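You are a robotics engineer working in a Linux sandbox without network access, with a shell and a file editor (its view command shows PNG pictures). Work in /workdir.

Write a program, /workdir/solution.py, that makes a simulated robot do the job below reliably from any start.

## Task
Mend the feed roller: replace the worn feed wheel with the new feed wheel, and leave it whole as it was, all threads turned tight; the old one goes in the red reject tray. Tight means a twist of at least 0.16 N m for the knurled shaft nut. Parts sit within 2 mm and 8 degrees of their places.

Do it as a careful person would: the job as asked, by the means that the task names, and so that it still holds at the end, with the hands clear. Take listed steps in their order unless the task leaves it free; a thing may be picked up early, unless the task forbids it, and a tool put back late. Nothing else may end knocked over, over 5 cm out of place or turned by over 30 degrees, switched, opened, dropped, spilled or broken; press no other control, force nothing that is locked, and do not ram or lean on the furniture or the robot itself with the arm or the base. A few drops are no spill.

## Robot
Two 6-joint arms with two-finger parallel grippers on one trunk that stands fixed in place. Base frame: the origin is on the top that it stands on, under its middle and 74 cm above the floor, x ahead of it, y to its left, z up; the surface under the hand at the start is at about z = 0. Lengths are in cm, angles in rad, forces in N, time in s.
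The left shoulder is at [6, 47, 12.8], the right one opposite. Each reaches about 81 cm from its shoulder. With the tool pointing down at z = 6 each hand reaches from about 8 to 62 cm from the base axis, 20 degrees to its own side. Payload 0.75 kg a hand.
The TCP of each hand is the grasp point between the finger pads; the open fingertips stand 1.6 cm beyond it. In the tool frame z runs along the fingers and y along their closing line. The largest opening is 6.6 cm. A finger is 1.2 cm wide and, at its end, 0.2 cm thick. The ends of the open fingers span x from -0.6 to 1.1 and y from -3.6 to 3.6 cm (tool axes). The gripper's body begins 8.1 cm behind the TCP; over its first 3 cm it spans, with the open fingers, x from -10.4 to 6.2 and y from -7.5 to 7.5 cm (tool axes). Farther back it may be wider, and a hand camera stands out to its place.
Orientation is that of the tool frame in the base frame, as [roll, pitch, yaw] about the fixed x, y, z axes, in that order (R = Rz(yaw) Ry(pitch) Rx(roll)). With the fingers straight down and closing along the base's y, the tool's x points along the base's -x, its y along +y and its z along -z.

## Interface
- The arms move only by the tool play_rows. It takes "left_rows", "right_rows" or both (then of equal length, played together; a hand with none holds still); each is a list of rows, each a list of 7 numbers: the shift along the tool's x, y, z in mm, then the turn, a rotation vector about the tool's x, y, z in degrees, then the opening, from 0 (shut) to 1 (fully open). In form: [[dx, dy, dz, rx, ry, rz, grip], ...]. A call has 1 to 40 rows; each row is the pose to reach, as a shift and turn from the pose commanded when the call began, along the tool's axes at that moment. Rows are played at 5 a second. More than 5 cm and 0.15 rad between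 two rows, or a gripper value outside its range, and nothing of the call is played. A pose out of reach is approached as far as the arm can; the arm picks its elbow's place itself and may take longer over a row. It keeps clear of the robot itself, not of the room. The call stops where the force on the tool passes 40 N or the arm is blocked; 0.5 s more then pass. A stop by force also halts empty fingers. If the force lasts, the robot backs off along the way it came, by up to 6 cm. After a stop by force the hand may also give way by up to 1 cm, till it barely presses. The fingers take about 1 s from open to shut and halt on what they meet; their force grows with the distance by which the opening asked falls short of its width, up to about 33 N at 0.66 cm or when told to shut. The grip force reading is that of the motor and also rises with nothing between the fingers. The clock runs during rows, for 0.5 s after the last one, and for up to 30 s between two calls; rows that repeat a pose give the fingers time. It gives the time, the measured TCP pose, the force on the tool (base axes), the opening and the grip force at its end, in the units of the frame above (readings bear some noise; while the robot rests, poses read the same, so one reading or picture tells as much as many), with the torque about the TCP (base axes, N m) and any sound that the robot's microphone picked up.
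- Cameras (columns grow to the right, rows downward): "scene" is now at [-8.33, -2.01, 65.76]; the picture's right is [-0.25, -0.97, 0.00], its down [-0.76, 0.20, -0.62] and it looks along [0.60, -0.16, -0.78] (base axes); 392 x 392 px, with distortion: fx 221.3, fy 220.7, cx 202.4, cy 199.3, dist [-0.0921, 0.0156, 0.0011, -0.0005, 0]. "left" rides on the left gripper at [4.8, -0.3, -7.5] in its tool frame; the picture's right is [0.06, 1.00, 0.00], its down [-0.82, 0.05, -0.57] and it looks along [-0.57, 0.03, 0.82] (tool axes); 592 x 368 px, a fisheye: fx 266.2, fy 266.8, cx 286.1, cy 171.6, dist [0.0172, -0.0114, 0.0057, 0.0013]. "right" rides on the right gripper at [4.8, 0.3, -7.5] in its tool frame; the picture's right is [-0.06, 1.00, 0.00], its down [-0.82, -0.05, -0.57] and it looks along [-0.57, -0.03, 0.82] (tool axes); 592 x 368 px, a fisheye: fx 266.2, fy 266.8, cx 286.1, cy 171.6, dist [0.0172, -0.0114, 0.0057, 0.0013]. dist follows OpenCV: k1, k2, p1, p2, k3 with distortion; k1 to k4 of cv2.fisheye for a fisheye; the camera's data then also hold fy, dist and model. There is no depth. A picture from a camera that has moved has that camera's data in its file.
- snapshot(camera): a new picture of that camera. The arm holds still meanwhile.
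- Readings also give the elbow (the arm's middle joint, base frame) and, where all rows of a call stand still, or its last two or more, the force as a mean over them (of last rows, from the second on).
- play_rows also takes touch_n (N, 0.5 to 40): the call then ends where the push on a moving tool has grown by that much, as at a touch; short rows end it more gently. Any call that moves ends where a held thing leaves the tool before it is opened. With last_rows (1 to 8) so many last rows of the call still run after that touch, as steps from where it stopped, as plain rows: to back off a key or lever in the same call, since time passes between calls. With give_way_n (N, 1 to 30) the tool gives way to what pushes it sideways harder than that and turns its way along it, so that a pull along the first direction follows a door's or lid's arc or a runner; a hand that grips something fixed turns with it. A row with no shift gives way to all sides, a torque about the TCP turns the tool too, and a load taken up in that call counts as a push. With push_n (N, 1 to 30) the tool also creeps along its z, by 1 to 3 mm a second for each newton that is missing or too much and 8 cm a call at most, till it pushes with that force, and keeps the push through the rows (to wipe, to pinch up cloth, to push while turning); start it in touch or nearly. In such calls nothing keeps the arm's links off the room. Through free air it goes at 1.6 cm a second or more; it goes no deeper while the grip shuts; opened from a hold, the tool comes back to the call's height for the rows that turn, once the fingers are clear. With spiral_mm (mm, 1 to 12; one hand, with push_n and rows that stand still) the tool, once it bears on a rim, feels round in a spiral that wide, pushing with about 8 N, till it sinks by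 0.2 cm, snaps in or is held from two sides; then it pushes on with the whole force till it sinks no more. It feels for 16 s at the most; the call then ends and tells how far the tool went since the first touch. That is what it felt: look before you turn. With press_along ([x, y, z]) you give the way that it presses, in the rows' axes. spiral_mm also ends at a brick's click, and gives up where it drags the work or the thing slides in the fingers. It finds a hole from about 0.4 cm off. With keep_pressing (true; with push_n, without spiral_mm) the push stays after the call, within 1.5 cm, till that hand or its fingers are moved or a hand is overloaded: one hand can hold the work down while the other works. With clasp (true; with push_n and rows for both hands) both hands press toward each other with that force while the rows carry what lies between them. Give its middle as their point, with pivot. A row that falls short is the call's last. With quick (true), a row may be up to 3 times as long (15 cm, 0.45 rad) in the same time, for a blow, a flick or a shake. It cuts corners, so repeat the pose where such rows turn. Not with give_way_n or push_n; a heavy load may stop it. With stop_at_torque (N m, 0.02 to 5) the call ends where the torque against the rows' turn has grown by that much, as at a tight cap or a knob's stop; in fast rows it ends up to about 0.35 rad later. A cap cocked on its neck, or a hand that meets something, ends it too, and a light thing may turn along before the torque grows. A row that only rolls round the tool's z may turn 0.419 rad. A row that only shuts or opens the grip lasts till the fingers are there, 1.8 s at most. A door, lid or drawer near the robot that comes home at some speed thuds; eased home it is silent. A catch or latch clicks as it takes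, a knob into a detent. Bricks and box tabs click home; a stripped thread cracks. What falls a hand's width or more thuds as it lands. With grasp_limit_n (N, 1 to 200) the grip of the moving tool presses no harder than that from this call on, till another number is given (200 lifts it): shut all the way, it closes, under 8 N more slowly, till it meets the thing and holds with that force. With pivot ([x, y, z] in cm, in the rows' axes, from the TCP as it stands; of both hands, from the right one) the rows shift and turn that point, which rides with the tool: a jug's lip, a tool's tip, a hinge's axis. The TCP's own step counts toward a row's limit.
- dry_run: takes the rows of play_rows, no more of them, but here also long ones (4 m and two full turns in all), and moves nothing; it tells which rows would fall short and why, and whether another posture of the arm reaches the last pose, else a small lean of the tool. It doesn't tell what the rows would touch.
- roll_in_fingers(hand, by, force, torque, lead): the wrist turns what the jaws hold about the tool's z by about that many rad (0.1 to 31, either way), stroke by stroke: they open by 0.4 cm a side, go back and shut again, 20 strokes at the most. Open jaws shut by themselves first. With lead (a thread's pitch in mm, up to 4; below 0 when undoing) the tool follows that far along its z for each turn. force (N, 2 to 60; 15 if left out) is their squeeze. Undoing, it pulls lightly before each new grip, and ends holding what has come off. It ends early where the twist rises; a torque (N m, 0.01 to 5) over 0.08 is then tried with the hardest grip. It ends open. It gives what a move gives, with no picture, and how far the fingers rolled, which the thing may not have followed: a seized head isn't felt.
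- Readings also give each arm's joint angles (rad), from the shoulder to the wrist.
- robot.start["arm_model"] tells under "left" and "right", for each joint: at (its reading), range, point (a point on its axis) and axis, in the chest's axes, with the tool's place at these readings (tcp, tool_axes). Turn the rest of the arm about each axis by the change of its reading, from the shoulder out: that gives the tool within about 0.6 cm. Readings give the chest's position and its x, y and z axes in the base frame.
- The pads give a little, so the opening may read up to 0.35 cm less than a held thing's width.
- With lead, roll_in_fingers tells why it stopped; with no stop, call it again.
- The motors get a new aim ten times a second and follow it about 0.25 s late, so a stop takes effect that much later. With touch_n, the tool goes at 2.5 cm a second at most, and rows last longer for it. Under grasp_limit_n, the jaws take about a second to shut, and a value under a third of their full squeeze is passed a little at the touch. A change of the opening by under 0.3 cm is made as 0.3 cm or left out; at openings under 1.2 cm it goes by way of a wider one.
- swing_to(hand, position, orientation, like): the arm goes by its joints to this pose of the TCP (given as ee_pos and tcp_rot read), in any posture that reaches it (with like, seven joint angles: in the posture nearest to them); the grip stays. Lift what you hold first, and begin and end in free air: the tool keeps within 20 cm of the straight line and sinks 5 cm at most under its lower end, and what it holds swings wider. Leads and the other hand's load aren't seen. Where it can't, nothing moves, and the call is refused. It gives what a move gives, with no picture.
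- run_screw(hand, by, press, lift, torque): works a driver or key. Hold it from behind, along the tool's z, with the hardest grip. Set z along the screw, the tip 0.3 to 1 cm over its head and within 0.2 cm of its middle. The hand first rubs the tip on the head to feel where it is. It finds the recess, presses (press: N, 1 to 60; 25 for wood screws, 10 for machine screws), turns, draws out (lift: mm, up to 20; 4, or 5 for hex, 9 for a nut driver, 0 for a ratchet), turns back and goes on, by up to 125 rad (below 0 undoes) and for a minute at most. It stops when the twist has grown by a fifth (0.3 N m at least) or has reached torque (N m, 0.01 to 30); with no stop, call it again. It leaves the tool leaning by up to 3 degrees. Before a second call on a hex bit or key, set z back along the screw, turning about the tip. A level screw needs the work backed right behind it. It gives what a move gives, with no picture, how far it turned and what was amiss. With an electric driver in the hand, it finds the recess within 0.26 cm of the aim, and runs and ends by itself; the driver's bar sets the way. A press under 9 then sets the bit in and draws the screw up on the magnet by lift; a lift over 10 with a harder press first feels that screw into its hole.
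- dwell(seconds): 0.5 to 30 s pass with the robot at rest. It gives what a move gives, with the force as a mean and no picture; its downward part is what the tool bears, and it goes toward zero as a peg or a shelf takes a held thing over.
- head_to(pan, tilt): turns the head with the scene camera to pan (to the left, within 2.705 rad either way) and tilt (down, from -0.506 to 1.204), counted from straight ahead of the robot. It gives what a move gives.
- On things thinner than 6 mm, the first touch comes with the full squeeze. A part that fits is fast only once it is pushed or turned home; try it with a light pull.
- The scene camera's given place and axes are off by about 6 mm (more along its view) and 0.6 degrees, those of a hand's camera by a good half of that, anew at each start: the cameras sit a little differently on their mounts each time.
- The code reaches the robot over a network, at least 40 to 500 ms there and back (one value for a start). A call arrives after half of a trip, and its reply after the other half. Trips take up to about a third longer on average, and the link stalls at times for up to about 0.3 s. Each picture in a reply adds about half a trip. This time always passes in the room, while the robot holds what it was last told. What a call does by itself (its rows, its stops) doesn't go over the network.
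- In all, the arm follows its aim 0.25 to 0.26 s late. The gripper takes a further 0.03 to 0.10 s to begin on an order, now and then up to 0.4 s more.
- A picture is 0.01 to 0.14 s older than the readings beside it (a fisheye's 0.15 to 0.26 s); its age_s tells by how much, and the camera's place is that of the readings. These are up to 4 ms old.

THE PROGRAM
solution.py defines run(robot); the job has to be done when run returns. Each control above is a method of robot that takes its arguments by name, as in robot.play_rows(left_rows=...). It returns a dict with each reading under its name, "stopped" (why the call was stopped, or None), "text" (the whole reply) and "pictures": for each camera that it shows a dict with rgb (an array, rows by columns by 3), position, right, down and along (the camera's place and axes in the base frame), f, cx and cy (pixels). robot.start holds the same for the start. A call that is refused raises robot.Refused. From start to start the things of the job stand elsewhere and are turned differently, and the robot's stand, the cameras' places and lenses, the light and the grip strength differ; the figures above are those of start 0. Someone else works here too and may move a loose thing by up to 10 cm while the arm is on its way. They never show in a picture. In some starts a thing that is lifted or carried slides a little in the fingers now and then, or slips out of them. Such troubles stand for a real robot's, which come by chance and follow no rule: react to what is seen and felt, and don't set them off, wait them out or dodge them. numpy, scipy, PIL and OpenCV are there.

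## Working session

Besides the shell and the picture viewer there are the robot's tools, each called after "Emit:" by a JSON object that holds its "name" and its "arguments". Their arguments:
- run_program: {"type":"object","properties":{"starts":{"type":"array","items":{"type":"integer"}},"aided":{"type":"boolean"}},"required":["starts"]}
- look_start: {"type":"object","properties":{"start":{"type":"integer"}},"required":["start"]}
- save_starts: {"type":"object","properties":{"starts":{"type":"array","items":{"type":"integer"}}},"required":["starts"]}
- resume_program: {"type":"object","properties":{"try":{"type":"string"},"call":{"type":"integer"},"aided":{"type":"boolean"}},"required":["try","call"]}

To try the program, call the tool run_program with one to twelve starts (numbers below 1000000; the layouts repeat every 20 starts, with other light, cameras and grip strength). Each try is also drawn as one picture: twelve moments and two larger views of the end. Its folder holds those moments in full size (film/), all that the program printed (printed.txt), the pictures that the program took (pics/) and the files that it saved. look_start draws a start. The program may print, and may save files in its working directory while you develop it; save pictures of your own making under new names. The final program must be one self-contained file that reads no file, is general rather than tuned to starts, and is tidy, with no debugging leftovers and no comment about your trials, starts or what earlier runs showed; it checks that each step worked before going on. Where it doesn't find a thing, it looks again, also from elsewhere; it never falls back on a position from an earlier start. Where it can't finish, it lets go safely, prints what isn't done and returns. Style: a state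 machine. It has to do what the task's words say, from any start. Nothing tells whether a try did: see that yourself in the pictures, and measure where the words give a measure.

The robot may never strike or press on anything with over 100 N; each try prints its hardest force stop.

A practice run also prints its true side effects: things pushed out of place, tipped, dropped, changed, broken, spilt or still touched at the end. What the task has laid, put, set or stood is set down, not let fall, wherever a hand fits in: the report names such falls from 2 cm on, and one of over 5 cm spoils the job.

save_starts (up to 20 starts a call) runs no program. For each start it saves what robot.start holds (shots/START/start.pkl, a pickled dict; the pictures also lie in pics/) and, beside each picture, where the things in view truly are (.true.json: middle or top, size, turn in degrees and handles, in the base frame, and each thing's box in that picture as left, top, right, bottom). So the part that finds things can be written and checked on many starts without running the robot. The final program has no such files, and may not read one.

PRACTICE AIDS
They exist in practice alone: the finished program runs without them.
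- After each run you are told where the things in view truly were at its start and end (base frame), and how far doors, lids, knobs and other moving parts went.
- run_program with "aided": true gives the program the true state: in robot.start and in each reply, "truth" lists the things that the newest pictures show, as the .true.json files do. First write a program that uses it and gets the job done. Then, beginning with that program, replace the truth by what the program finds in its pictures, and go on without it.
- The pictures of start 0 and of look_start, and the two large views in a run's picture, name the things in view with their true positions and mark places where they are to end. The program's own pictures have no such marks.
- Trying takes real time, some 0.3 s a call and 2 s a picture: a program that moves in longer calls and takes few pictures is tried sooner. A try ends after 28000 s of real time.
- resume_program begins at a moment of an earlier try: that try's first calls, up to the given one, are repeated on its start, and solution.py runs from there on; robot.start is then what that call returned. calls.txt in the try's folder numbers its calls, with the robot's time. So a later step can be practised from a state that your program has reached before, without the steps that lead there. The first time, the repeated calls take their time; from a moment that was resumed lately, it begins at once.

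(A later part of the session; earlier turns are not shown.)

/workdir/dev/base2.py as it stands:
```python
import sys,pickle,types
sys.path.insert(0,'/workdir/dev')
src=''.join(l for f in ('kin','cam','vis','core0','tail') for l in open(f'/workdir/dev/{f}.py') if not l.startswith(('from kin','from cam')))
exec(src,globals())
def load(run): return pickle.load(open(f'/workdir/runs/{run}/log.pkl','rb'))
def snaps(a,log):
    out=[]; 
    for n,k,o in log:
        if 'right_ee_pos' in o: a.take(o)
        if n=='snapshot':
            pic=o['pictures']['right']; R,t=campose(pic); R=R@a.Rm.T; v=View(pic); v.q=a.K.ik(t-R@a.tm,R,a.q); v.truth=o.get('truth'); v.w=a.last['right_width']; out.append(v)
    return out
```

```bash
cd /workdir; cat dev/z_dev.py dev/mk.sh dev/lab.py dev/lg.py dev/events.py; ls runs; ls runs/021* | head -40
```

```text
# ================= development harness (not part of the final program)
import pickle as _pk, sys as _s, types as _t, time as _time, traceback as _tb
np.set_printoptions(precision=2, suppress=True, linewidth=200)
_J = {}
def _truth(job, kind, near):
    T = _J.get('truth') or []
    key = {'nut': 'shaft nut', 'worn feed wheel': 'worn', 'reject tray': 'reject tray'}.get(kind.name, kind.name)
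    c = [t for t in T if key in t['name'] and 'centre' in t and (kind is WORN_WHEEL or 'worn' not in t['name'])]
    if not c or 'base' not in _J: return ''
    rel = inv(job.roller) @ near
    t = min(c, key=lambda t: norm(np.array(t['centre']) - _J['base'] - rel[:3, 3]))
    return f"err {rel[:3,3] - (np.array(t['centre']) - _J['base'])} yawerr {math.degrees(wrap(yaw_of(rel) - rad(t['yaw'] + 90), kind.period)) if kind.period else 0:.1f} ttilt {t['tilt']}"
def dev(tag, *a):
    job = _J['job']; arm = job.arm; r = arm.reply; n = _J['n']
    if tag == 'sight':
        p, f, g = a; _J['dbg'].append((n, tag, p.debug if hasattr(p, 'debug') else None)); print(n, tag, f'{f.support:.2f} {f.count}', 'tip', apply(inv(g) @ f.pose, (0, 0, 18)) - (0, 0, 18))
    elif tag in ('lying', 'hold'):
        p, f, k = a; W = p.camera @ f.pose; rel = inv(job.roller) @ W; _J['dbg'].append((n, tag, p.debug if hasattr(p, 'debug') else None))
        print(n, tag, k.name, f'{f.support:.2f} {f.count}', rel[:3, 3], f'yaw {math.degrees(yaw_of(rel)):.1f}', 'tilt', np.degrees(rel[:2, 2]), ('H ' + str((arm.mount @ f.pose)[:3, 3])) if tag == 'hold' else '', _truth(job, k, W))
    else:
        s = ''
        if job.hold is not None:
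            W = arm.tool @ job.hold; rel = inv(job.roller) @ W
            s = f"part {rel[:3,3]} yaw {math.degrees(yaw_of(rel)):.1f} F {r['right_wrist_force']} Mz {r['right_moment'][2]} w {r['right_width']} {"STOP" if r["stopped"] else ""} {r.get('sound','')} " + _truth(job, job.part.kind, W)
        print(n, tag, *[x[:3, 3] if isinstance(x, np.ndarray) and x.shape == (4, 4) else x for x in a], s)
class _Rec:
    def __init__(s, robot): s._r = robot; s.start = robot.start; s.Refused = robot.Refused
    def __getattr__(s, name):
        def f(**k):
            o = getattr(s._r, name)(**k); _J['n'] += 1
            if 'truth' in o: _J['truth'] = o['truth']
            job = _J.get('job'); ex = {}
            if job is not None: ex = dict(state=job.state.name, part=job.part and job.part.kind.name, hold=job.hold, zeros=job.arm.zeros.copy(), mount=job.arm.mount, roller=job.roller, goal=job.arm.goal.copy(), command=job.arm.command.copy(), width=job.arm.width, joints=job.arm.joints.copy())
            _J['log'].append((_J['n'], name, k, {x: y for x, y in o.items() if x != 'text' or o.get('stopped')}, ex)); return o
        return f
class _Pick(_pk.Pickler):
    def persistent_id(s, o):
        if isinstance(o, Kind): return [k for k, v in globals().items() if v is o][0]
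        if isinstance(o, _Rec): return 'robot'
        if isinstance(o, (State, Where)): return f'{type(o).__name__}.{o.name}'
class _Unpick(_pk.Unpickler):
    def persistent_load(s, i): return _J['rec'] if i == 'robot' else eval(i)
def run(robot):
    rec = _Rec(robot); _J.update(n=0, log=[], dbg=[], rec=rec, truth=robot.start.get('truth')); _J.pop('job', None); _J.pop('base', None); t0 = _time.time()
    if RESUME:
        job, _J['n'], b = _Unpick(open(f'/workdir/runs/{RESUME[0]}/ck_{RESUME[1]}.pkl', 'rb')).load()
        if b is not None: _J['base'] = b
    else:
        job = Job(rec)
    _J['job'] = job; inner = Job.step
    if not RESUME: _J['log'].append((0, 'start', {}, robot.start, {}))
    def step(self):
        if 'base' not in _J:
            for t in _J.get('truth') or []:
                if 'shaft nut' in t['name'] and 'centre' in t: _J['base'] = np.r_[t['centre'][:2], 0]
        with open(f"ck_{_J['n']}.pkl", 'wb') as f:
            if not self.pictures: _Pick(f).dump((self, _J['n'], _J.get('base')))
        print(f"== {_J['n']} {self.state.name} {self.part.kind.name if self.part else ''} t={self.arm.reply['time']} real={_time.time() - t0:.0f}")
        if self.state.name == 'SURVEY': print('   cal', self.calibration.values.round(3).tolist())
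        if STOP and STOP(self): return State.DONE
        return inner(self)
    Job.step = step
    try:
        (EXPERIMENT or Job.run)(job)
    except Exception:
        print(_tb.format_exc()[-900:])
    finally:
        Job.step = inner
        _pk.dump((_J['log'], _J['dbg']), open('log.pkl', 'wb')); cv2.imwrite('bench.png', np.uint8(255 - 9 * job.bench.heights))
RESUME = None; STOP = None; EXPERIMENT = None
_m = _t.ModuleType('sol'); _m.__dict__.update(globals()); _s.modules['sol'] = _m
for _v in list(globals().values()):
    if isinstance(_v, type) and _v.__module__ == __name__: _v.__module__ = 'sol'
#!/bin/bash
# mk.sh [extra python lines or file]
cd /workdir; cat src/[a-y]_*.py dev/z_dev.py > solution.py
if [ -f "$1" ]; then cat "$1" >> solution.py; else echo "$1" >> solution.py; fi
python3 -c "import ast;ast.parse(open('solution.py').read())"
import pickle,glob,sys,time
for f in sorted(glob.glob('/workdir/src/[a-y]_*.py')): exec(compile(open(f).read(),f,'exec'),globals())
np.set_printoptions(precision=3,suppress=True,linewidth=200)
OLD={}; OLD['__name__']='__main__'; exec(open('/workdir/dev/base2.py').read(),OLD)
def T4(R,t): T=np.eye(4); T[:3,:3]=R; T[:3,3]=t; return T
def oldviews(run,ck):
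    a=OLD['resume'](None,'014_start0',250); V=OLD['snaps'](a,OLD['load'](run)); out=[]
    for v in V:
        p=Picture(v.pic); p.cam=T4(*a.cam(v.q)); tp,tR=a.pose(v.q); p.tool=T4(tR,tp); p.width=v.w; p.truth=v.truth; out.append(p)
    return a,out
def show(p,box=None,S=3,dbg=True):
    img=(255*(p.rgb/255)**0.7).astype(np.uint8); img=cv2.resize(img,None,fx=S,fy=S,interpolation=cv2.INTER_CUBIC)
    P=lambda q: tuple(np.round(((q+0.5)*S-0.5)*16).astype(int))
    if dbg and hasattr(p,'debug'):
        for px,n,d,f,c in zip(*p.debug):
            cv2.circle(img,P(px),16,(0,255,0) if c else (255,0,255) if f else (255,0,0),-1,cv2.LINE_AA,4)
            if f and not c: cv2.line(img,P(px),P(px+d*n),(255,0,255),1,cv2.LINE_AA,4)
    cs,_=cv2.findContours(cv2.resize((p.hidden>0.5).astype(np.uint8),None,fx=S,fy=S),cv2.RETR_LIST,cv2.CHAIN_APPROX_NONE); cv2.drawContours(img,cs,-1,(0,200,255),1)
    if box is not None: img=img[int(box[1]*S):int(box[3]*S),int(box[0]*S):int(box[2]*S)]
    return img
def sheet(ims,n,out='/tmp/a.png'):
    h=max(i.shape[0] for i in ims); w=max(i.shape[1] for i in ims); M=np.zeros((h*((len(ims)+n-1)//n),w*n,3),np.uint8)
    for k,i in enumerate(ims): M[k//n*h:k//n*h+i.shape[0],k%n*w:k%n*w+i.shape[1]]=i
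    cv2.imwrite(out,M[...,::-1])
def rectify(p,T,z,half=3,S=80):
    g=np.arange(-half,half,1/S)+0.5/S; P=np.stack([*np.meshgrid(g,g,indexing='ij'),np.full((len(g),len(g)),z)],-1)
    im=cv2.remap(p.rgb,p.project(apply(T,P)).astype('f'),None,cv2.INTER_CUBIC); return (255*(np.clip(im,0,255)/255)**0.7).astype(np.uint8)
def dev(*a): pass
class _R: pass
def start_of(s):
    r=_R(); r.start=pickle.load(open(f'/workdir/shots/{s%20}/start.pkl','rb')); return r
def pictures(run,want=lambda n,ex:True):
    L,D=pickle.load(open(f'/workdir/runs/{run}/log.pkl','rb')); r=start_of(int(run.split('start')[1])); job=Job(r); arm=job.arm; out=[]
    if L[0][1]=='start': r.start=L[0][3]; job=Job(r); arm=job.arm
    for n,name,k,o,ex in L:
        if name=='snapshot' and want(n,ex):
            arm.zeros,arm.mount,arm.width,arm.joints=ex['zeros'],ex['mount'],ex['width'],ex['joints']; p=arm.picture_from(o['pictures']['right']); p.n=n; p.ex=ex; p.truth=o.get('truth'); out.append(p)
    return job,out
import sys,pickle
L,D=pickle.load(open(f'/workdir/runs/{sys.argv[1]}/log.pkl','rb')); a,b=int(sys.argv[2]),int(sys.argv[3]); key=sys.argv[4] if len(sys.argv)>4 else None
for n,name,k,o,ex in L:
    if a<=n<=b:
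        tr=[(t['centre'],t['yaw'],t['tilt']) for t in o.get('truth',[]) if key and key in t['name'] and 'centre' in t]
        print(n,name,len(k.get('right_rows',[])),{x:y for x,y in k.items() if x not in('right_rows','camera','seconds')},o.get('time'),o.get('right_ee_pos'),o.get('right_wrist_force'),o.get('right_moment'),o.get('right_width'),o.get('right_finger_force'),(o.get('stopped') or '')[:200],{x:y for x,y in o.items() if not x.startswith(('left','right','chest','head','time','text','truth','pictures','stopped'))} or '',tr or '')
import sys,pickle,numpy as np
# prints moves of things that the hand did not make, and stops
for run in sys.argv[1:]:
    L,D=pickle.load(open(f'/workdir/runs/{run}/log.pkl','rb')); print('##',run)
    last=None
    for n,name,k,o,ex in L:
        if o.get('stopped') and 'torque grew' not in o['stopped']: print(' ',n,ex.get('state'),ex.get('part'),'STOP',o['stopped'][:150])
        for x in o:
            if 'sound' in x or 'heard' in x: print(' ',n,ex.get('state'),x,o[x])
002_start0
003_start1
004_start0
004_start12
004_start5
005_start0
006_start0
007_start0
008_start0
009_start0
010_start0
011_start0
012_start0
013_start0
014_start0
015_start0
016_start0
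016_start1
017_start0
017_start20
017_start40
017_start60
018_start0
019_start0
020_start0
021_start21
021_start22
021_start23
021_start24
021_start25
021_start26
021_start27
021_start28
021_start29
021_start30
021_start31
021_start33
022_start28
runs/021_start21:
bench.png
calls.txt
ck_0.pkl
ck_104.pkl
ck_110.pkl
ck_120.pkl
ck_128.pkl
ck_139.pkl
ck_14.pkl
ck_146.pkl
ck_157.pkl
ck_163.pkl
ck_175.pkl
ck_189.pkl
ck_200.pkl
ck_210.pkl
ck_222.pkl
ck_233.pkl
ck_246.pkl
ck_257.pkl
ck_259.pkl
ck_265.pkl
ck_277.pkl
ck_289.pkl
ck_299.pkl
ck_311.pkl
ck_321.pkl
ck_35.pkl
ck_73.pkl
ck_83.pkl
ck_94.pkl
film
film.png
log.pkl
pics
printed.txt
solution.py

runs/021_start22:
```

View /workdir/runs/021_start21/film.png

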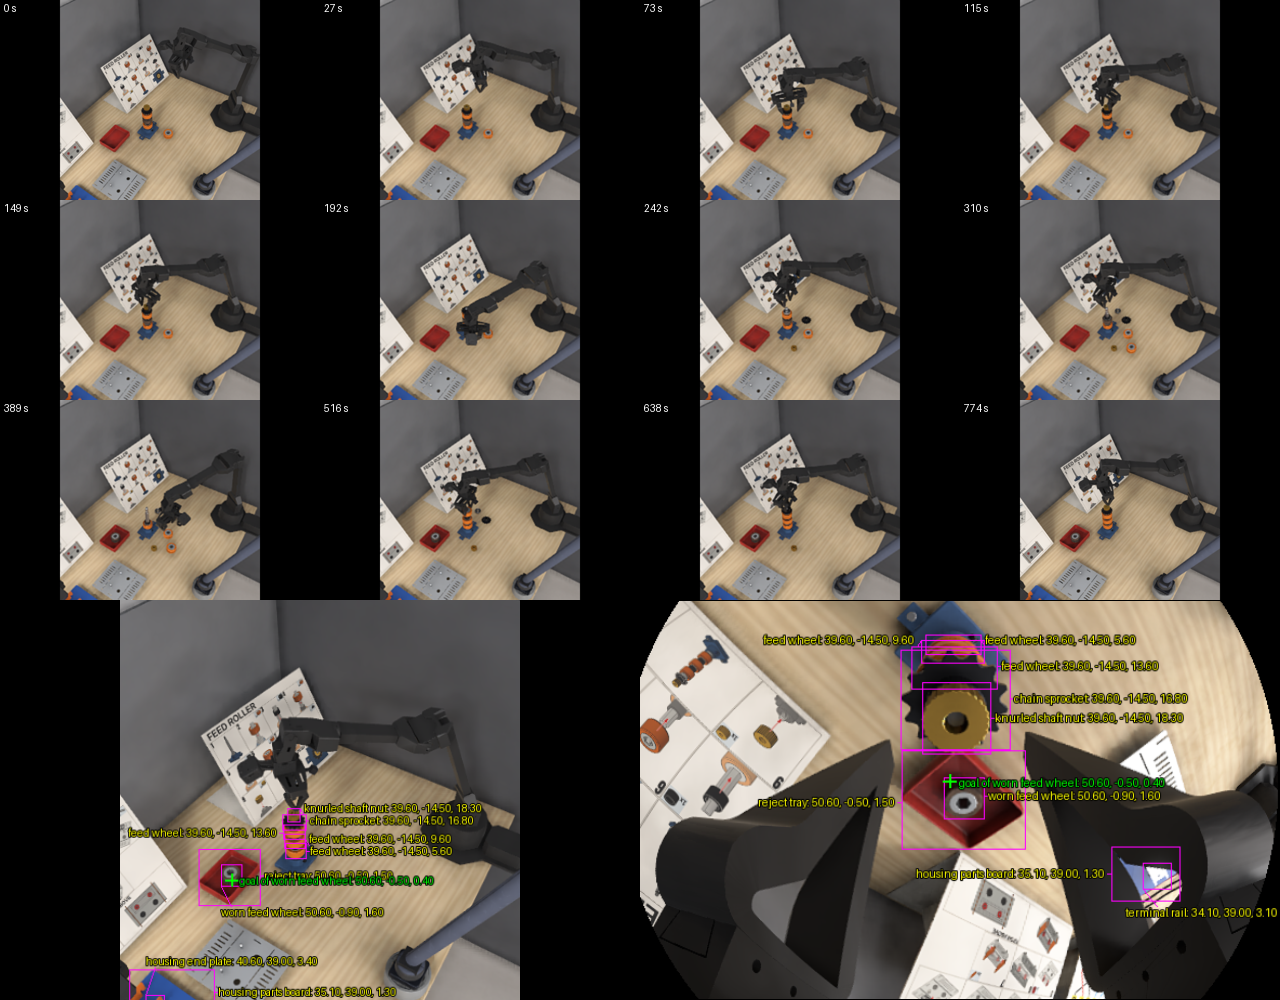

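```bash
cd /workdir; cat runs/021_start21/printed.txt | cut -c1-190 | head -150
```

```text
== 0 FIND_ROLLER  t=0.0 real=2
== 14 CALIBRATE  t=26.7 real=158
17 sight 0.89 90 tip [ 0.25 -0.54 -0.27]
20 sight 0.74 94 tip [ 0.01 -0.03  0.03]
23 sight 0.92 68 tip [-0.03 -0.06  0.11]
26 sight 0.81 86 tip [-0.04 -0.02  0.  ]
29 sight 0.81 146 tip [ 0.04 -0.04 -0.02]
32 sight 0.90 99 tip [ 0.01 -0.03 -0.01]
35 sight 0.91 84 tip [-0.01 -0.02 -0.02]
35 orange [np.float32(0.81786346), np.float32(0.032880675), np.float32(0.9743715)] 
== 35 SURVEY  t=89.6 real=212
   cal [0.001, -0.0, 0.003, -0.037, 0.039, 0.012, -0.335, -0.249, 0.129, -0.003, 0.001, 0.002, 0.183, -2.905, -0.016]
35 lying feed wheel 1.00 80 [-10.67  -3.17   1.15] yaw -24.2 tilt [-0.02  0.03]  err [-0.07  0.03 -0.05] yawerr 0.8 ttilt 0
35 lying reject tray 0.27 4 [ 6.03 13.63  1.45] yaw 8.9 tilt [0.01 0.02]  err [-4.97 -0.37 -0.05] yawerr 0.0 ttilt 0
35 lying reject tray 0.00 0 [ 6.65 16.98  1.5 ] yaw 90.7 tilt [-0.  0.]  err [-4.35  2.98  0.  ] yawerr 0.0 ttilt 0
35 lying reject tray 0.16 5 [ 9.77 16.45  1.5 ] yaw 146.8 tilt [ 0. -0.]  err [-1.23  2.45 -0.  ] yawerr 0.0 ttilt 0
35 lying reject tray 0.19 6 [ 8.99 13.17  1.45] yaw 49.7 tilt [-0.    0.01]  err [-2.01 -0.83 -0.05] yawerr 0.0 ttilt 0
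35 lying reject tray 1.00 17 [10.72 14.1   1.57] yaw 179.7 tilt [-0.01  0.02]  err [-0.28  0.1   0.07] yawerr 0.0 ttilt 0
35 lying reject tray 0.10 4 [12.98 15.42  1.49] yaw -124.9 tilt [-0. -0.]  err [ 1.98  1.42 -0.01] yawerr 0.0 ttilt 0
35 lying reject tray 0.75 15 [10.95 12.27  1.29] yaw -0.3 tilt [ 0.04 -0.  ]  err [-0.05 -1.73 -0.21] yawerr 0.0 ttilt 0
35 lying reject tray 0.73 16 [10.64 11.27  1.65] yaw 179.7 tilt [-0.03 -0.  ]  err [-0.36 -2.73  0.15] yawerr 0.0 ttilt 0
35 lying reject tray 0.90 36 [10.72 13.87  1.45] yaw 0.0 tilt [0.01 0.01]  err [-0.28 -0.13 -0.05] yawerr 0.0 ttilt 0
35 lying reject tray 0.66 31 [ 9.38 15.55  1.26] yaw 90.0 tilt [0.03 0.05]  err [-1.62  1.55 -0.24] yawerr 0.0 ttilt 0
35 lying reject tray 0.38 15 [12.92 15.46  1.36] yaw 90.1 tilt [0.   0.02]  err [ 1.92  1.46 -0.14] yawerr 0.0 ttilt 0
35 lying reject tray 0.28 11 [14.03 13.66  1.56] yaw -2.5 tilt [-0.02 -0.01]  err [ 3.03 -0.34  0.06] yawerr 0.0 ttilt 0
35 survey [ 28.45 -18.19   1.15] [50.03 -1.4   1.45] 
== 35 CHOOSE  t=89.6 real=218
== 35 UNSCREW nut t=89.6 real=218
39 stroke 1 part [-0.06 -0.02 18.42] yaw -74.1 F [2.8, 3.8, -0.2] Mz -0.04 w 2.86   err [-0.06 -0.02  0.02] yawerr 0.0 ttilt 0
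44 stroke 2 part [-0.1  -0.02 18.51] yaw -74.0 F [-3.6, -3.9, 10.0] Mz -0.01 w 2.88   err [-0.1  -0.02  0.01] yawerr 0.0 ttilt 0
49 stroke 3 part [-0.06 -0.01 18.63] yaw -74.2 F [2.8, 3.4, 0.6] Mz -0.06 w 2.84   err [-0.06 -0.01  0.03] yawerr 0.0 ttilt 0
54 stroke 4 part [-0.09 -0.   18.75] yaw -74.3 F [-1.8, -1.5, 4.7] Mz -0.04 w 2.9   err [-0.09 -0.   -0.05] yawerr 0.0 ttilt 0
60 stroke 5 part [-0.05 -0.   18.89] yaw -74.5 F [1.9, 3.9, -0.8] Mz -0.01 w 2.84   err [-0.05 -0.   -0.01] yawerr 0.0 ttilt 0
65 stroke 6 part [-0.08  0.01 19.02] yaw -74.2 F [-4.9, -4.7, 2.2] Mz -0.05 w 2.9   err [-0.08  0.01  0.02] yawerr 0.0 ttilt 0
70 stroke 7 part [-0.09 -0.07 19.06] yaw -74.2 F [3.2, 4.4, 1.4] Mz -0.02 w 2.82   err [-0.09 -0.07 -0.04] yawerr 0.0 ttilt 1
71 pull [0.08 0.07 0.32] part [-0.02 -0.   19.38] yaw -73.4 F [-5.1, -4.3, -3.9] Mz -0.04 w 2.82   err [-0.02 -0.   -0.02] yawerr 0.0 ttilt 0
72 pull [0.15 0.02 1.01] part [ 0.07 -0.06 20.07] yaw -73.3 F [-2.1, -2.3, -4.0] Mz -0.02 w 2.82   err [-0.03 -0.06  0.07] yawerr 0.0 ttilt 0
== 73 PARK nut t=185.7 real=282
77 hold nut 0.90 36 [-9.13  8.05  7.43] yaw -141.3 tilt [ 0.65 -0.8 ] H [-0.06  0.01  1.42] err [-0.03  0.05 -0.07] yawerr 0.0 ttilt 1
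79 set [ 0.    0.04 -0.05] part [-9.25  8.08  0.65] yaw -141.3 F [-0.4, -1.9, 8.1] Mz 0.03 w 2.82   err [-0.15  0.18 -0.05] yawerr 0.0 ttilt 1
83 lying nut 0.69 33 [-9.11  8.03  0.61] yaw -141.3 tilt [0.   0.01]  err [-0.01  0.13 -0.09] yawerr 0.0 ttilt 0
== 83 CHOOSE nut t=201.8 real=296
== 83 TAKE_OFF sprocket t=201.8 real=296
93 hold sprocket 0.73 59 [-0.07  0.   16.94] yaw 2.4 tilt [ 0.17 -0.2 ] H [0.12 0.   1.64] err [-0.07  0.    0.14] yawerr 2.4 ttilt 0
== 94 PARK sprocket t=222.7 real=310
98 hold sprocket 0.93 75 [ -4.42 -11.54   7.68] yaw -26.0 tilt [0.26 0.29] H [0.13 0.01 1.63] err [-0.02  0.06  0.08] yawerr 2.0 ttilt 0
100 set [0.08 0.07 0.09] part [ -4.44 -11.33   0.89] yaw -26.2 F [-2.2, -0.4, 15.9] Mz -0.05 w 2.88   err [-0.04  0.17  0.09] yawerr 2.8 ttilt 0
104 lying sprocket 0.90 123 [ -4.39 -11.43   0.89] yaw -26.3 tilt [ 0.07 -0.03]  err [0.01 0.07 0.09] yawerr 2.7 ttilt 0
== 104 CHOOSE sprocket t=237.7 real=322
== 104 TAKE_OFF bearing t=237.7 real=322
109 hold bearing 0.63 49 [-0.02 -0.   15.32] yaw 0.1 tilt [-0.42  0.39] H [0.08 0.02 1.2 ] err [-0.02 -0.   -0.08] yawerr 0.0 ttilt 0
== 110 PARK bearing t=250.5 real=331
114 hold bearing 0.82 64 [  3.02 -14.38   7.31] yaw -7.8 tilt [ 0.11 -0.36] H [0.07 0.02 1.22] err [-0.08  0.02 -0.09] yawerr 0.0 ttilt 1
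116 set [ 0.06  0.04 -0.09] part [  3.07 -14.27   0.46] yaw -7.8 F [-1.4, -1.0, 6.4] Mz 0.01 w 3.39   err [-0.03  0.13 -0.14] yawerr 0.0 ttilt 0
120 lying bearing 0.90 76 [  3.02 -14.33   0.55] yaw -7.8 tilt [ 0.01 -0.02]  err [-0.08  0.07 -0.05] yawerr 0.0 ttilt 0
== 120 CHOOSE bearing t=266.6 real=345
== 120 TAKE_OFF feed wheel t=266.6 real=345
127 hold feed wheel 0.78 56 [ 0.   -0.   13.62] yaw -3.5 tilt [0.63 0.25] H [0.03 0.01 1.13] err [ 0.   -0.    0.02] yawerr -3.5 ttilt 0
== 128 PARK feed wheel t=283.9 real=358
133 hold feed wheel 0.72 51 [-16.82   3.52   7.84] yaw 89.2 tilt [0.02 0.05] H [0.   0.01 1.16] err [-0.02  0.02 -0.06] yawerr -0.8 ttilt 1
135 set [0.07 0.13 0.02] part [-16.62   3.59   1.22] yaw 89.2 F [0.3, -1.1, 15.9] Mz -0.11 w 4.84   err [-0.12  0.09  0.02] yawerr -0.8 ttilt 0
139 lying feed wheel 0.98 82 [-16.53   3.58   1.21] yaw 90.0 tilt [-0.12  0.06]  err [0.07 0.08 0.01] yawerr -0.0 ttilt 0
== 139 CHOOSE feed wheel t=303.5 real=374
== 139 TAKE_OFF spacer t=303.5 real=374
145 hold spacer 0.46 27 [-0.02 -0.02 11.63] yaw 0.0 tilt [ 1.13 -0.08] H [0.02 0.01 1.28] err [-0.02 -0.02 -0.07] yawerr 0.0 ttilt 0
== 146 PARK spacer t=322.3 real=387
150 hold spacer 0.92 54 [-12.03 -13.04   7.7 ] yaw 38.1 tilt [ 0.56 -0.07] H [0.01 0.01 1.28] err [-0.03  0.06 -0.1 ] yawerr 0.0 ttilt 0
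152 set [ 0.01  0.07 -0.06] part [-11.99 -12.92   0.74] yaw 38.3 F [-0.5, -0.1, 13.1] Mz -0.01 w 2.86   err [-0.09  0.08 -0.06] yawerr 0.0 ttilt 0
157 lying spacer 0.61 40 [-11.94 -13.01   0.77] yaw 38.3 tilt [ 0.   -0.02]  err [-0.04 -0.01 -0.03] yawerr 0.0 ttilt 0
== 157 CHOOSE spacer t=340.2 real=402
== 157 TAKE_OFF worn feed wheel t=340.2 real=402
162 hold worn feed wheel 0.59 16 [ 0.   -0.    9.52] yaw 0.1 tilt [0.02 0.5 ] H [-0.01  0.02  1.2 ] err [ 0.   -0.   -0.08] yawerr 0.0 ttilt 0
== 163 DISCARD worn feed wheel t=357.9 real=414
163 plan tray (np.float64(0.21205512912249502), array([[-0.86, -0.44,  0.25, 49.74],
       [-0.42,  0.9 ,  0.12, -1.56],
       [-0.28,  0.  , -0.96,  3.38],
       [ 0.  ,  0.  ,  0.  ,  1.  ]])) part [ 0.09 -0.   20.48] yaw -0.3 F [-4.8, -3.9, -3.3] Mz 0.0 w 4.86   err [-0.01  0.1  -0.02] yawerr 0.0 ttilt 0
167 lying reject tray 0.51 24 [11.06 14.18  1.33] yaw 0.4 tilt [-0.06  0.17]  err [ 0.06  0.18 -0.17] yawerr 0.0 ttilt 0
170 set [ 0.1  -0.03 -0.22] part [10.83 13.84  2.  ] yaw 22.1 F [2.0, 1.1, 8.5] Mz 0.01 w 4.86   err [0.03 0.24 0.  ] yawerr 0.0 ttilt 10
175 lying worn feed wheel 1.00 28 [10.96 13.82  1.61] yaw 0.7 tilt [-0.02  0.03]  err [-0.04  0.22  0.01] yawerr 0.0 ttilt 0
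175 tray [array([[ 1.  ,  0.  ,  0.  , 50.27],
       [-0.  ,  1.  ,  0.  , -1.45],
       [ 0.  ,  0.  ,  1.  ,  1.61],
       [ 0.  ,  0.  ,  0.  ,  1.  ]])] 
== 175 CHOOSE worn feed wheel t=379.5 real=432
== 175 FETCH feed wheel t=379.5 real=432
175 plan feed wheel (np.float64(1.4764012244017013), np.float64(3.0032279128807122), np.float64(0.0)) 
179 lying feed wheel 0.93 76 [-10.66  -3.11   1.17] yaw -25.7 tilt [-0.05  0.05]  err [-0.06  0.09 -0.03] yawerr -0.7 ttilt 0
189 hold feed wheel 0.93 66 [-10.65  -3.01   4.28] yaw -25.2 tilt [-0.4   0.52] H [-0.07 -0.02  1.1 ] err [-0.05 -0.01 -0.02] yawerr 0.8 ttilt 0
== 189 PUT_ON feed wheel t=406.5 real=448
192 hold feed wheel 0.90 64 [ 0.12 -0.11 21.11] yaw 179.9 tilt [-0.08  1.17] H [-0.05  0.    1.1 ] err [ 0.02 -0.01  0.01] yawerr -0.1 ttilt 1
192 sight 0.82 91 tip [-0.09  0.09  0.1 ]
194 step 17.45 part [ 0.08  0.05 18.04] yaw 180.0 F [5.2, 5.8, 0.8] Mz 0.0 w 4.77   err [-0.02  0.05  0.04] yawerr -0.0 ttilt 1
195 step 14.75 part [ 0.01  0.06 15.38] yaw -179.9 F [-1.2, 1.0, 1.8] Mz 0.01 w 4.77   err [ 0.01  0.06 -0.02] yawerr 0.1 ttilt 1
196 seat part [-0.03  0.11  9.57] yaw -179.7 F [1.3, 0.9, 17.4] Mz 0.0 w 4.77   err [-0.03  0.11 -0.03] yawerr 0.3 ttilt 1
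198 hold feed wheel 0.39 28 [0.   0.01 9.6 ] yaw 166.4 tilt [ 0.39 -0.09] H [-0.02 -0.    1.07] err [ 0.    0.01 -0.  ] yawerr -13.6 ttilt 0
== 200 CHOOSE feed wheel t=436.1 real=475
== 200 FETCH spacer t=436.1 real=475
200 plan spacer (np.float64(2.0), np.float64(0.7334935891059914), np.float64(0.0)) 
204 lying spacer 0.59 38 [-11.96 -13.     0.76] yaw 38.2 tilt [ 0.02 -0.02]  err [-0.06  0.   -0.04] yawerr 0.0 ttilt 0
210 hold spacer 1.00 58 [-11.81 -13.01   3.85] yaw 38.3 tilt [-0.05 -0.22] H [-0.01 -0.    1.19] err [-0.01 -0.01 -0.05] yawerr 0.0 ttilt 0
== 210 PUT_ON spacer t=452.0 real=485
214 hold spacer 0.93 54 [-0.08 -0.15 21.32] yaw 15.2 tilt [-0.7  -0.77] H [-0.02 -0.    1.21] err [ 0.02 -0.05 -0.08] yawerr 0.0 ttilt 1
214 sight 0.94 99 tip [-0.02  0.03  0.05]
216 step 17.45 part [ 0.06  0.07 17.82] yaw 15.2 F [3.3, 4.3, 2.2] Mz -0.02 w 2.86   err [0.06 0.07 0.02] yawerr 0.0 ttilt 0
217 step 14.75 part [ 0.04  0.06 14.96] yaw 14.9 F [0.3, 1.4, 2.1] Mz 0.04 w 2.86   err [ 0.04  0.06 -0.04] yawerr 0.0 ttilt 0
218 seat part [ 0.04  0.12 11.55] yaw 15.1 F [0.4, 1.3, 13.9] Mz 0.0 w 2.86   err [ 0.04  0.12 -0.05] yawerr 0.0 ttilt 0
220 hold spacer 0.42 25 [ 0.07  0.03 11.54] yaw 15.2 tilt [0.98 0.25] H [-0.   -0.    1.18] err [ 0.07  0.03 -0.06] yawerr 0.0 ttilt 0
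== 222 CHOOSE spacer t=476.9 real=507
== 222 FETCH feed wheel t=476.9 real=507
222 plan feed wheel (np.float64(1.8691003061004252), np.float64(1.6566399507501965), np.float64(0.0)) 
226 lying feed wheel 0.98 80 [-16.55   3.56   1.19] yaw 89.3 tilt [-0.08  0.07]  err [ 0.05  0.06 -0.01] yawerr -0.7 ttilt 0
233 hold feed wheel 0.79 57 [-16.37   3.53   4.14] yaw 89.7 tilt [-0.7 -0.1] H [-0.04  0.01  1.12] err [ 0.03  0.03 -0.06] yawerr -0.3 ttilt 0
== 233 PUT_ON feed wheel t=495.2 real=519
237 hold feed wheel 0.96 69 [-0.   -0.1  21.09] yaw 0.6 tilt [ 0.66 -0.04] H [-0.03  0.01  1.1 ] err [-0.    0.   -0.01] yawerr 0.6 ttilt 1
237 sight 0.75 74 tip [-0.04  0.03  0.07]
239 step 17.45 part [-0.    0.05 18.05] yaw -0.1 F [5.2, 5.0, 1.4] Mz 0.02 w 4.84   err [-0.    0.05  0.05] yawerr -0.1 ttilt 1
240 step 14.75 part [ 0.07 -0.03 16.03] yaw -0.1 F [0.2, -0.3, 16.7] Mz 0.04 w 4.84   err [-0.03  0.07 -0.07] yawerr -0.1 ttilt 1
241   felt part [-0.03 -0.01 15.32] yaw -0.0 F [0.5, 1.9, -0.6] Mz 0.01 w 4.84   err [-0.03 -0.01  0.02] yawerr -0.0 ttilt 1
242 seat part [-0.02  0.06 13.58] yaw 0.4 F [-0.5, -0.6, 10.1] Mz 0.0 w 4.84   err [-0.02  0.06 -0.02] yawerr 0.4 ttilt 1
244 hold feed wheel 0.53 38 [ 0.    0.01 13.55] yaw -2.5 tilt [ 0.57 -0.14] H [-0.01  0.01  1.08] err [ 0.    0.01 -0.05] yawerr -2.5 ttilt 1
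== 246 CHOOSE feed wheel t=523.8 real=542
== 246 FETCH bearing t=523.8 real=542
246 plan bearing (np.float64(1.8691003061004252), np.float64(-0.07151127326566564), np.float64(0.0)) 
249 lying bearing 0.95 80 [  3.03 -14.35   0.51] yaw -7.9 tilt [ 0.03 -0.02]  err [-0.07  0.05 -0.09] yawerr 0.0 ttilt 0
257 hold bearing 0.77 61 [  3.12 -14.44   3.32] yaw -7.8 tilt [-0.35  0.53] H [-0.03  0.01  1.49] err [-0.08  0.06 -0.18] yawerr 0.0 ttilt 0
== 257 PUT_ON bearing t=540.4 real=552
== 259 SEARCH bearing t=545.6 real=554
265 lying bearing 0.88 74 [  3.47 -11.92   0.54] yaw 0.6 tilt [-0.01 -0.01]  err [-0.03  0.08 -0.06] yawerr 0.0 ttilt 0
265 lying bearing 0.20 13 [0.07 6.29 0.59] yaw 0.6 tilt [0.01 0.01]  err [-3.43 18.29 -0.01] yawerr 0.0 ttilt 0
265 lying bearing 0.11 9 [-2.74 -3.52  0.55] yaw 0.6 tilt [-0. -0.]  err [-6.24  8.48 -0.05] yawerr 0.0 ttilt 0
265 lying bearing 0.17 11 [ 21.51 -34.78   0.54] yaw 0.6 tilt [ 0. -0.]  err [ 18.01 -22.78  -0.06] yawerr 0.0 ttilt 0
== 265 CHOOSE bearing t=553.6 real=559
== 265 FETCH bearing t=553.6 real=559
265 plan bearing (np.float64(1.5418510713514886), np.float64(-1.332686941844952), np.float64(0.0)) 
269 lying bearing 0.93 78 [  3.45 -11.83   0.51] yaw 0.6 tilt [ 0.03 -0.01]  err [-0.05  0.17 -0.09] yawerr 0.0 ttilt 0
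277 hold bearing 0.86 64 [  3.49 -11.93   3.42] yaw 0.6 tilt [-0.02  0.2 ] H [-0.06 -0.01  1.38] err [-0.01  0.07 -0.08] yawerr 0.0 ttilt 0
== 277 PUT_ON bearing t=575.8 real=573
281 hold bearing 0.77 57 [-0.11  0.07 20.46] yaw 95.9 tilt [-0.34 -1.11] H [-0.05  0.02  1.33] err [-0.01  0.07 -0.04] yawerr 0.0 ttilt 0
281 sight 0.61 65 tip [0.   0.03 0.07]
283 step 17.45 part [ 0.04  0.05 18.03] yaw 96.0 F [3.6, 5.8, 4.2] Mz -0.01 w 3.15   err [-0.06  0.05  0.03] yawerr 0.0 ttilt 1
284   felt part [-0.04 -0.03 17.36] yaw 95.6 F [4.3, 5.3, 1.7] Mz -0.02 w 3.15   err [-0.04  0.07 -0.04] yawerr 0.0 ttilt 1
285 seat part [-0.03  0.07 15.36] yaw 95.8 F [-0.9, -1.1, 13.7] Mz 0.02 w 3.15   err [-0.03  0.07 -0.04] yawerr 0.0 ttilt 1
287 hold bearing 0.59 44 [ 0.02 -0.02 15.32] yaw 95.9 tilt [-0.76  0.23] H [-0.04  0.01  1.34] err [ 0.02 -0.02 -0.08] yawerr 0.0 ttilt 1
== 289 CHOOSE bearing t=601.5 real=593
== 289 FETCH sprocket t=601.5 real=593
289 plan sprocket (np.float64(1.7382006122008506), np.float64(-0.42662906100210074), np.float64(0.0)) 
293 lying sprocket 0.91 124 [ -4.39 -11.44   0.88] yaw -26.3 tilt [ 0.13 -0.07]  err [0.01 0.06 0.08] yawerr 2.7 ttilt 0
299 hold sprocket 0.86 67 [ -4.46 -11.4    3.98] yaw -26.3 tilt [0.21 0.06] H [0.1  0.   1.38] err [-0.06  0.    0.08] yawerr 2.7 ttilt 0
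== 299 PUT_ON sprocket t=617.4 real=603
```

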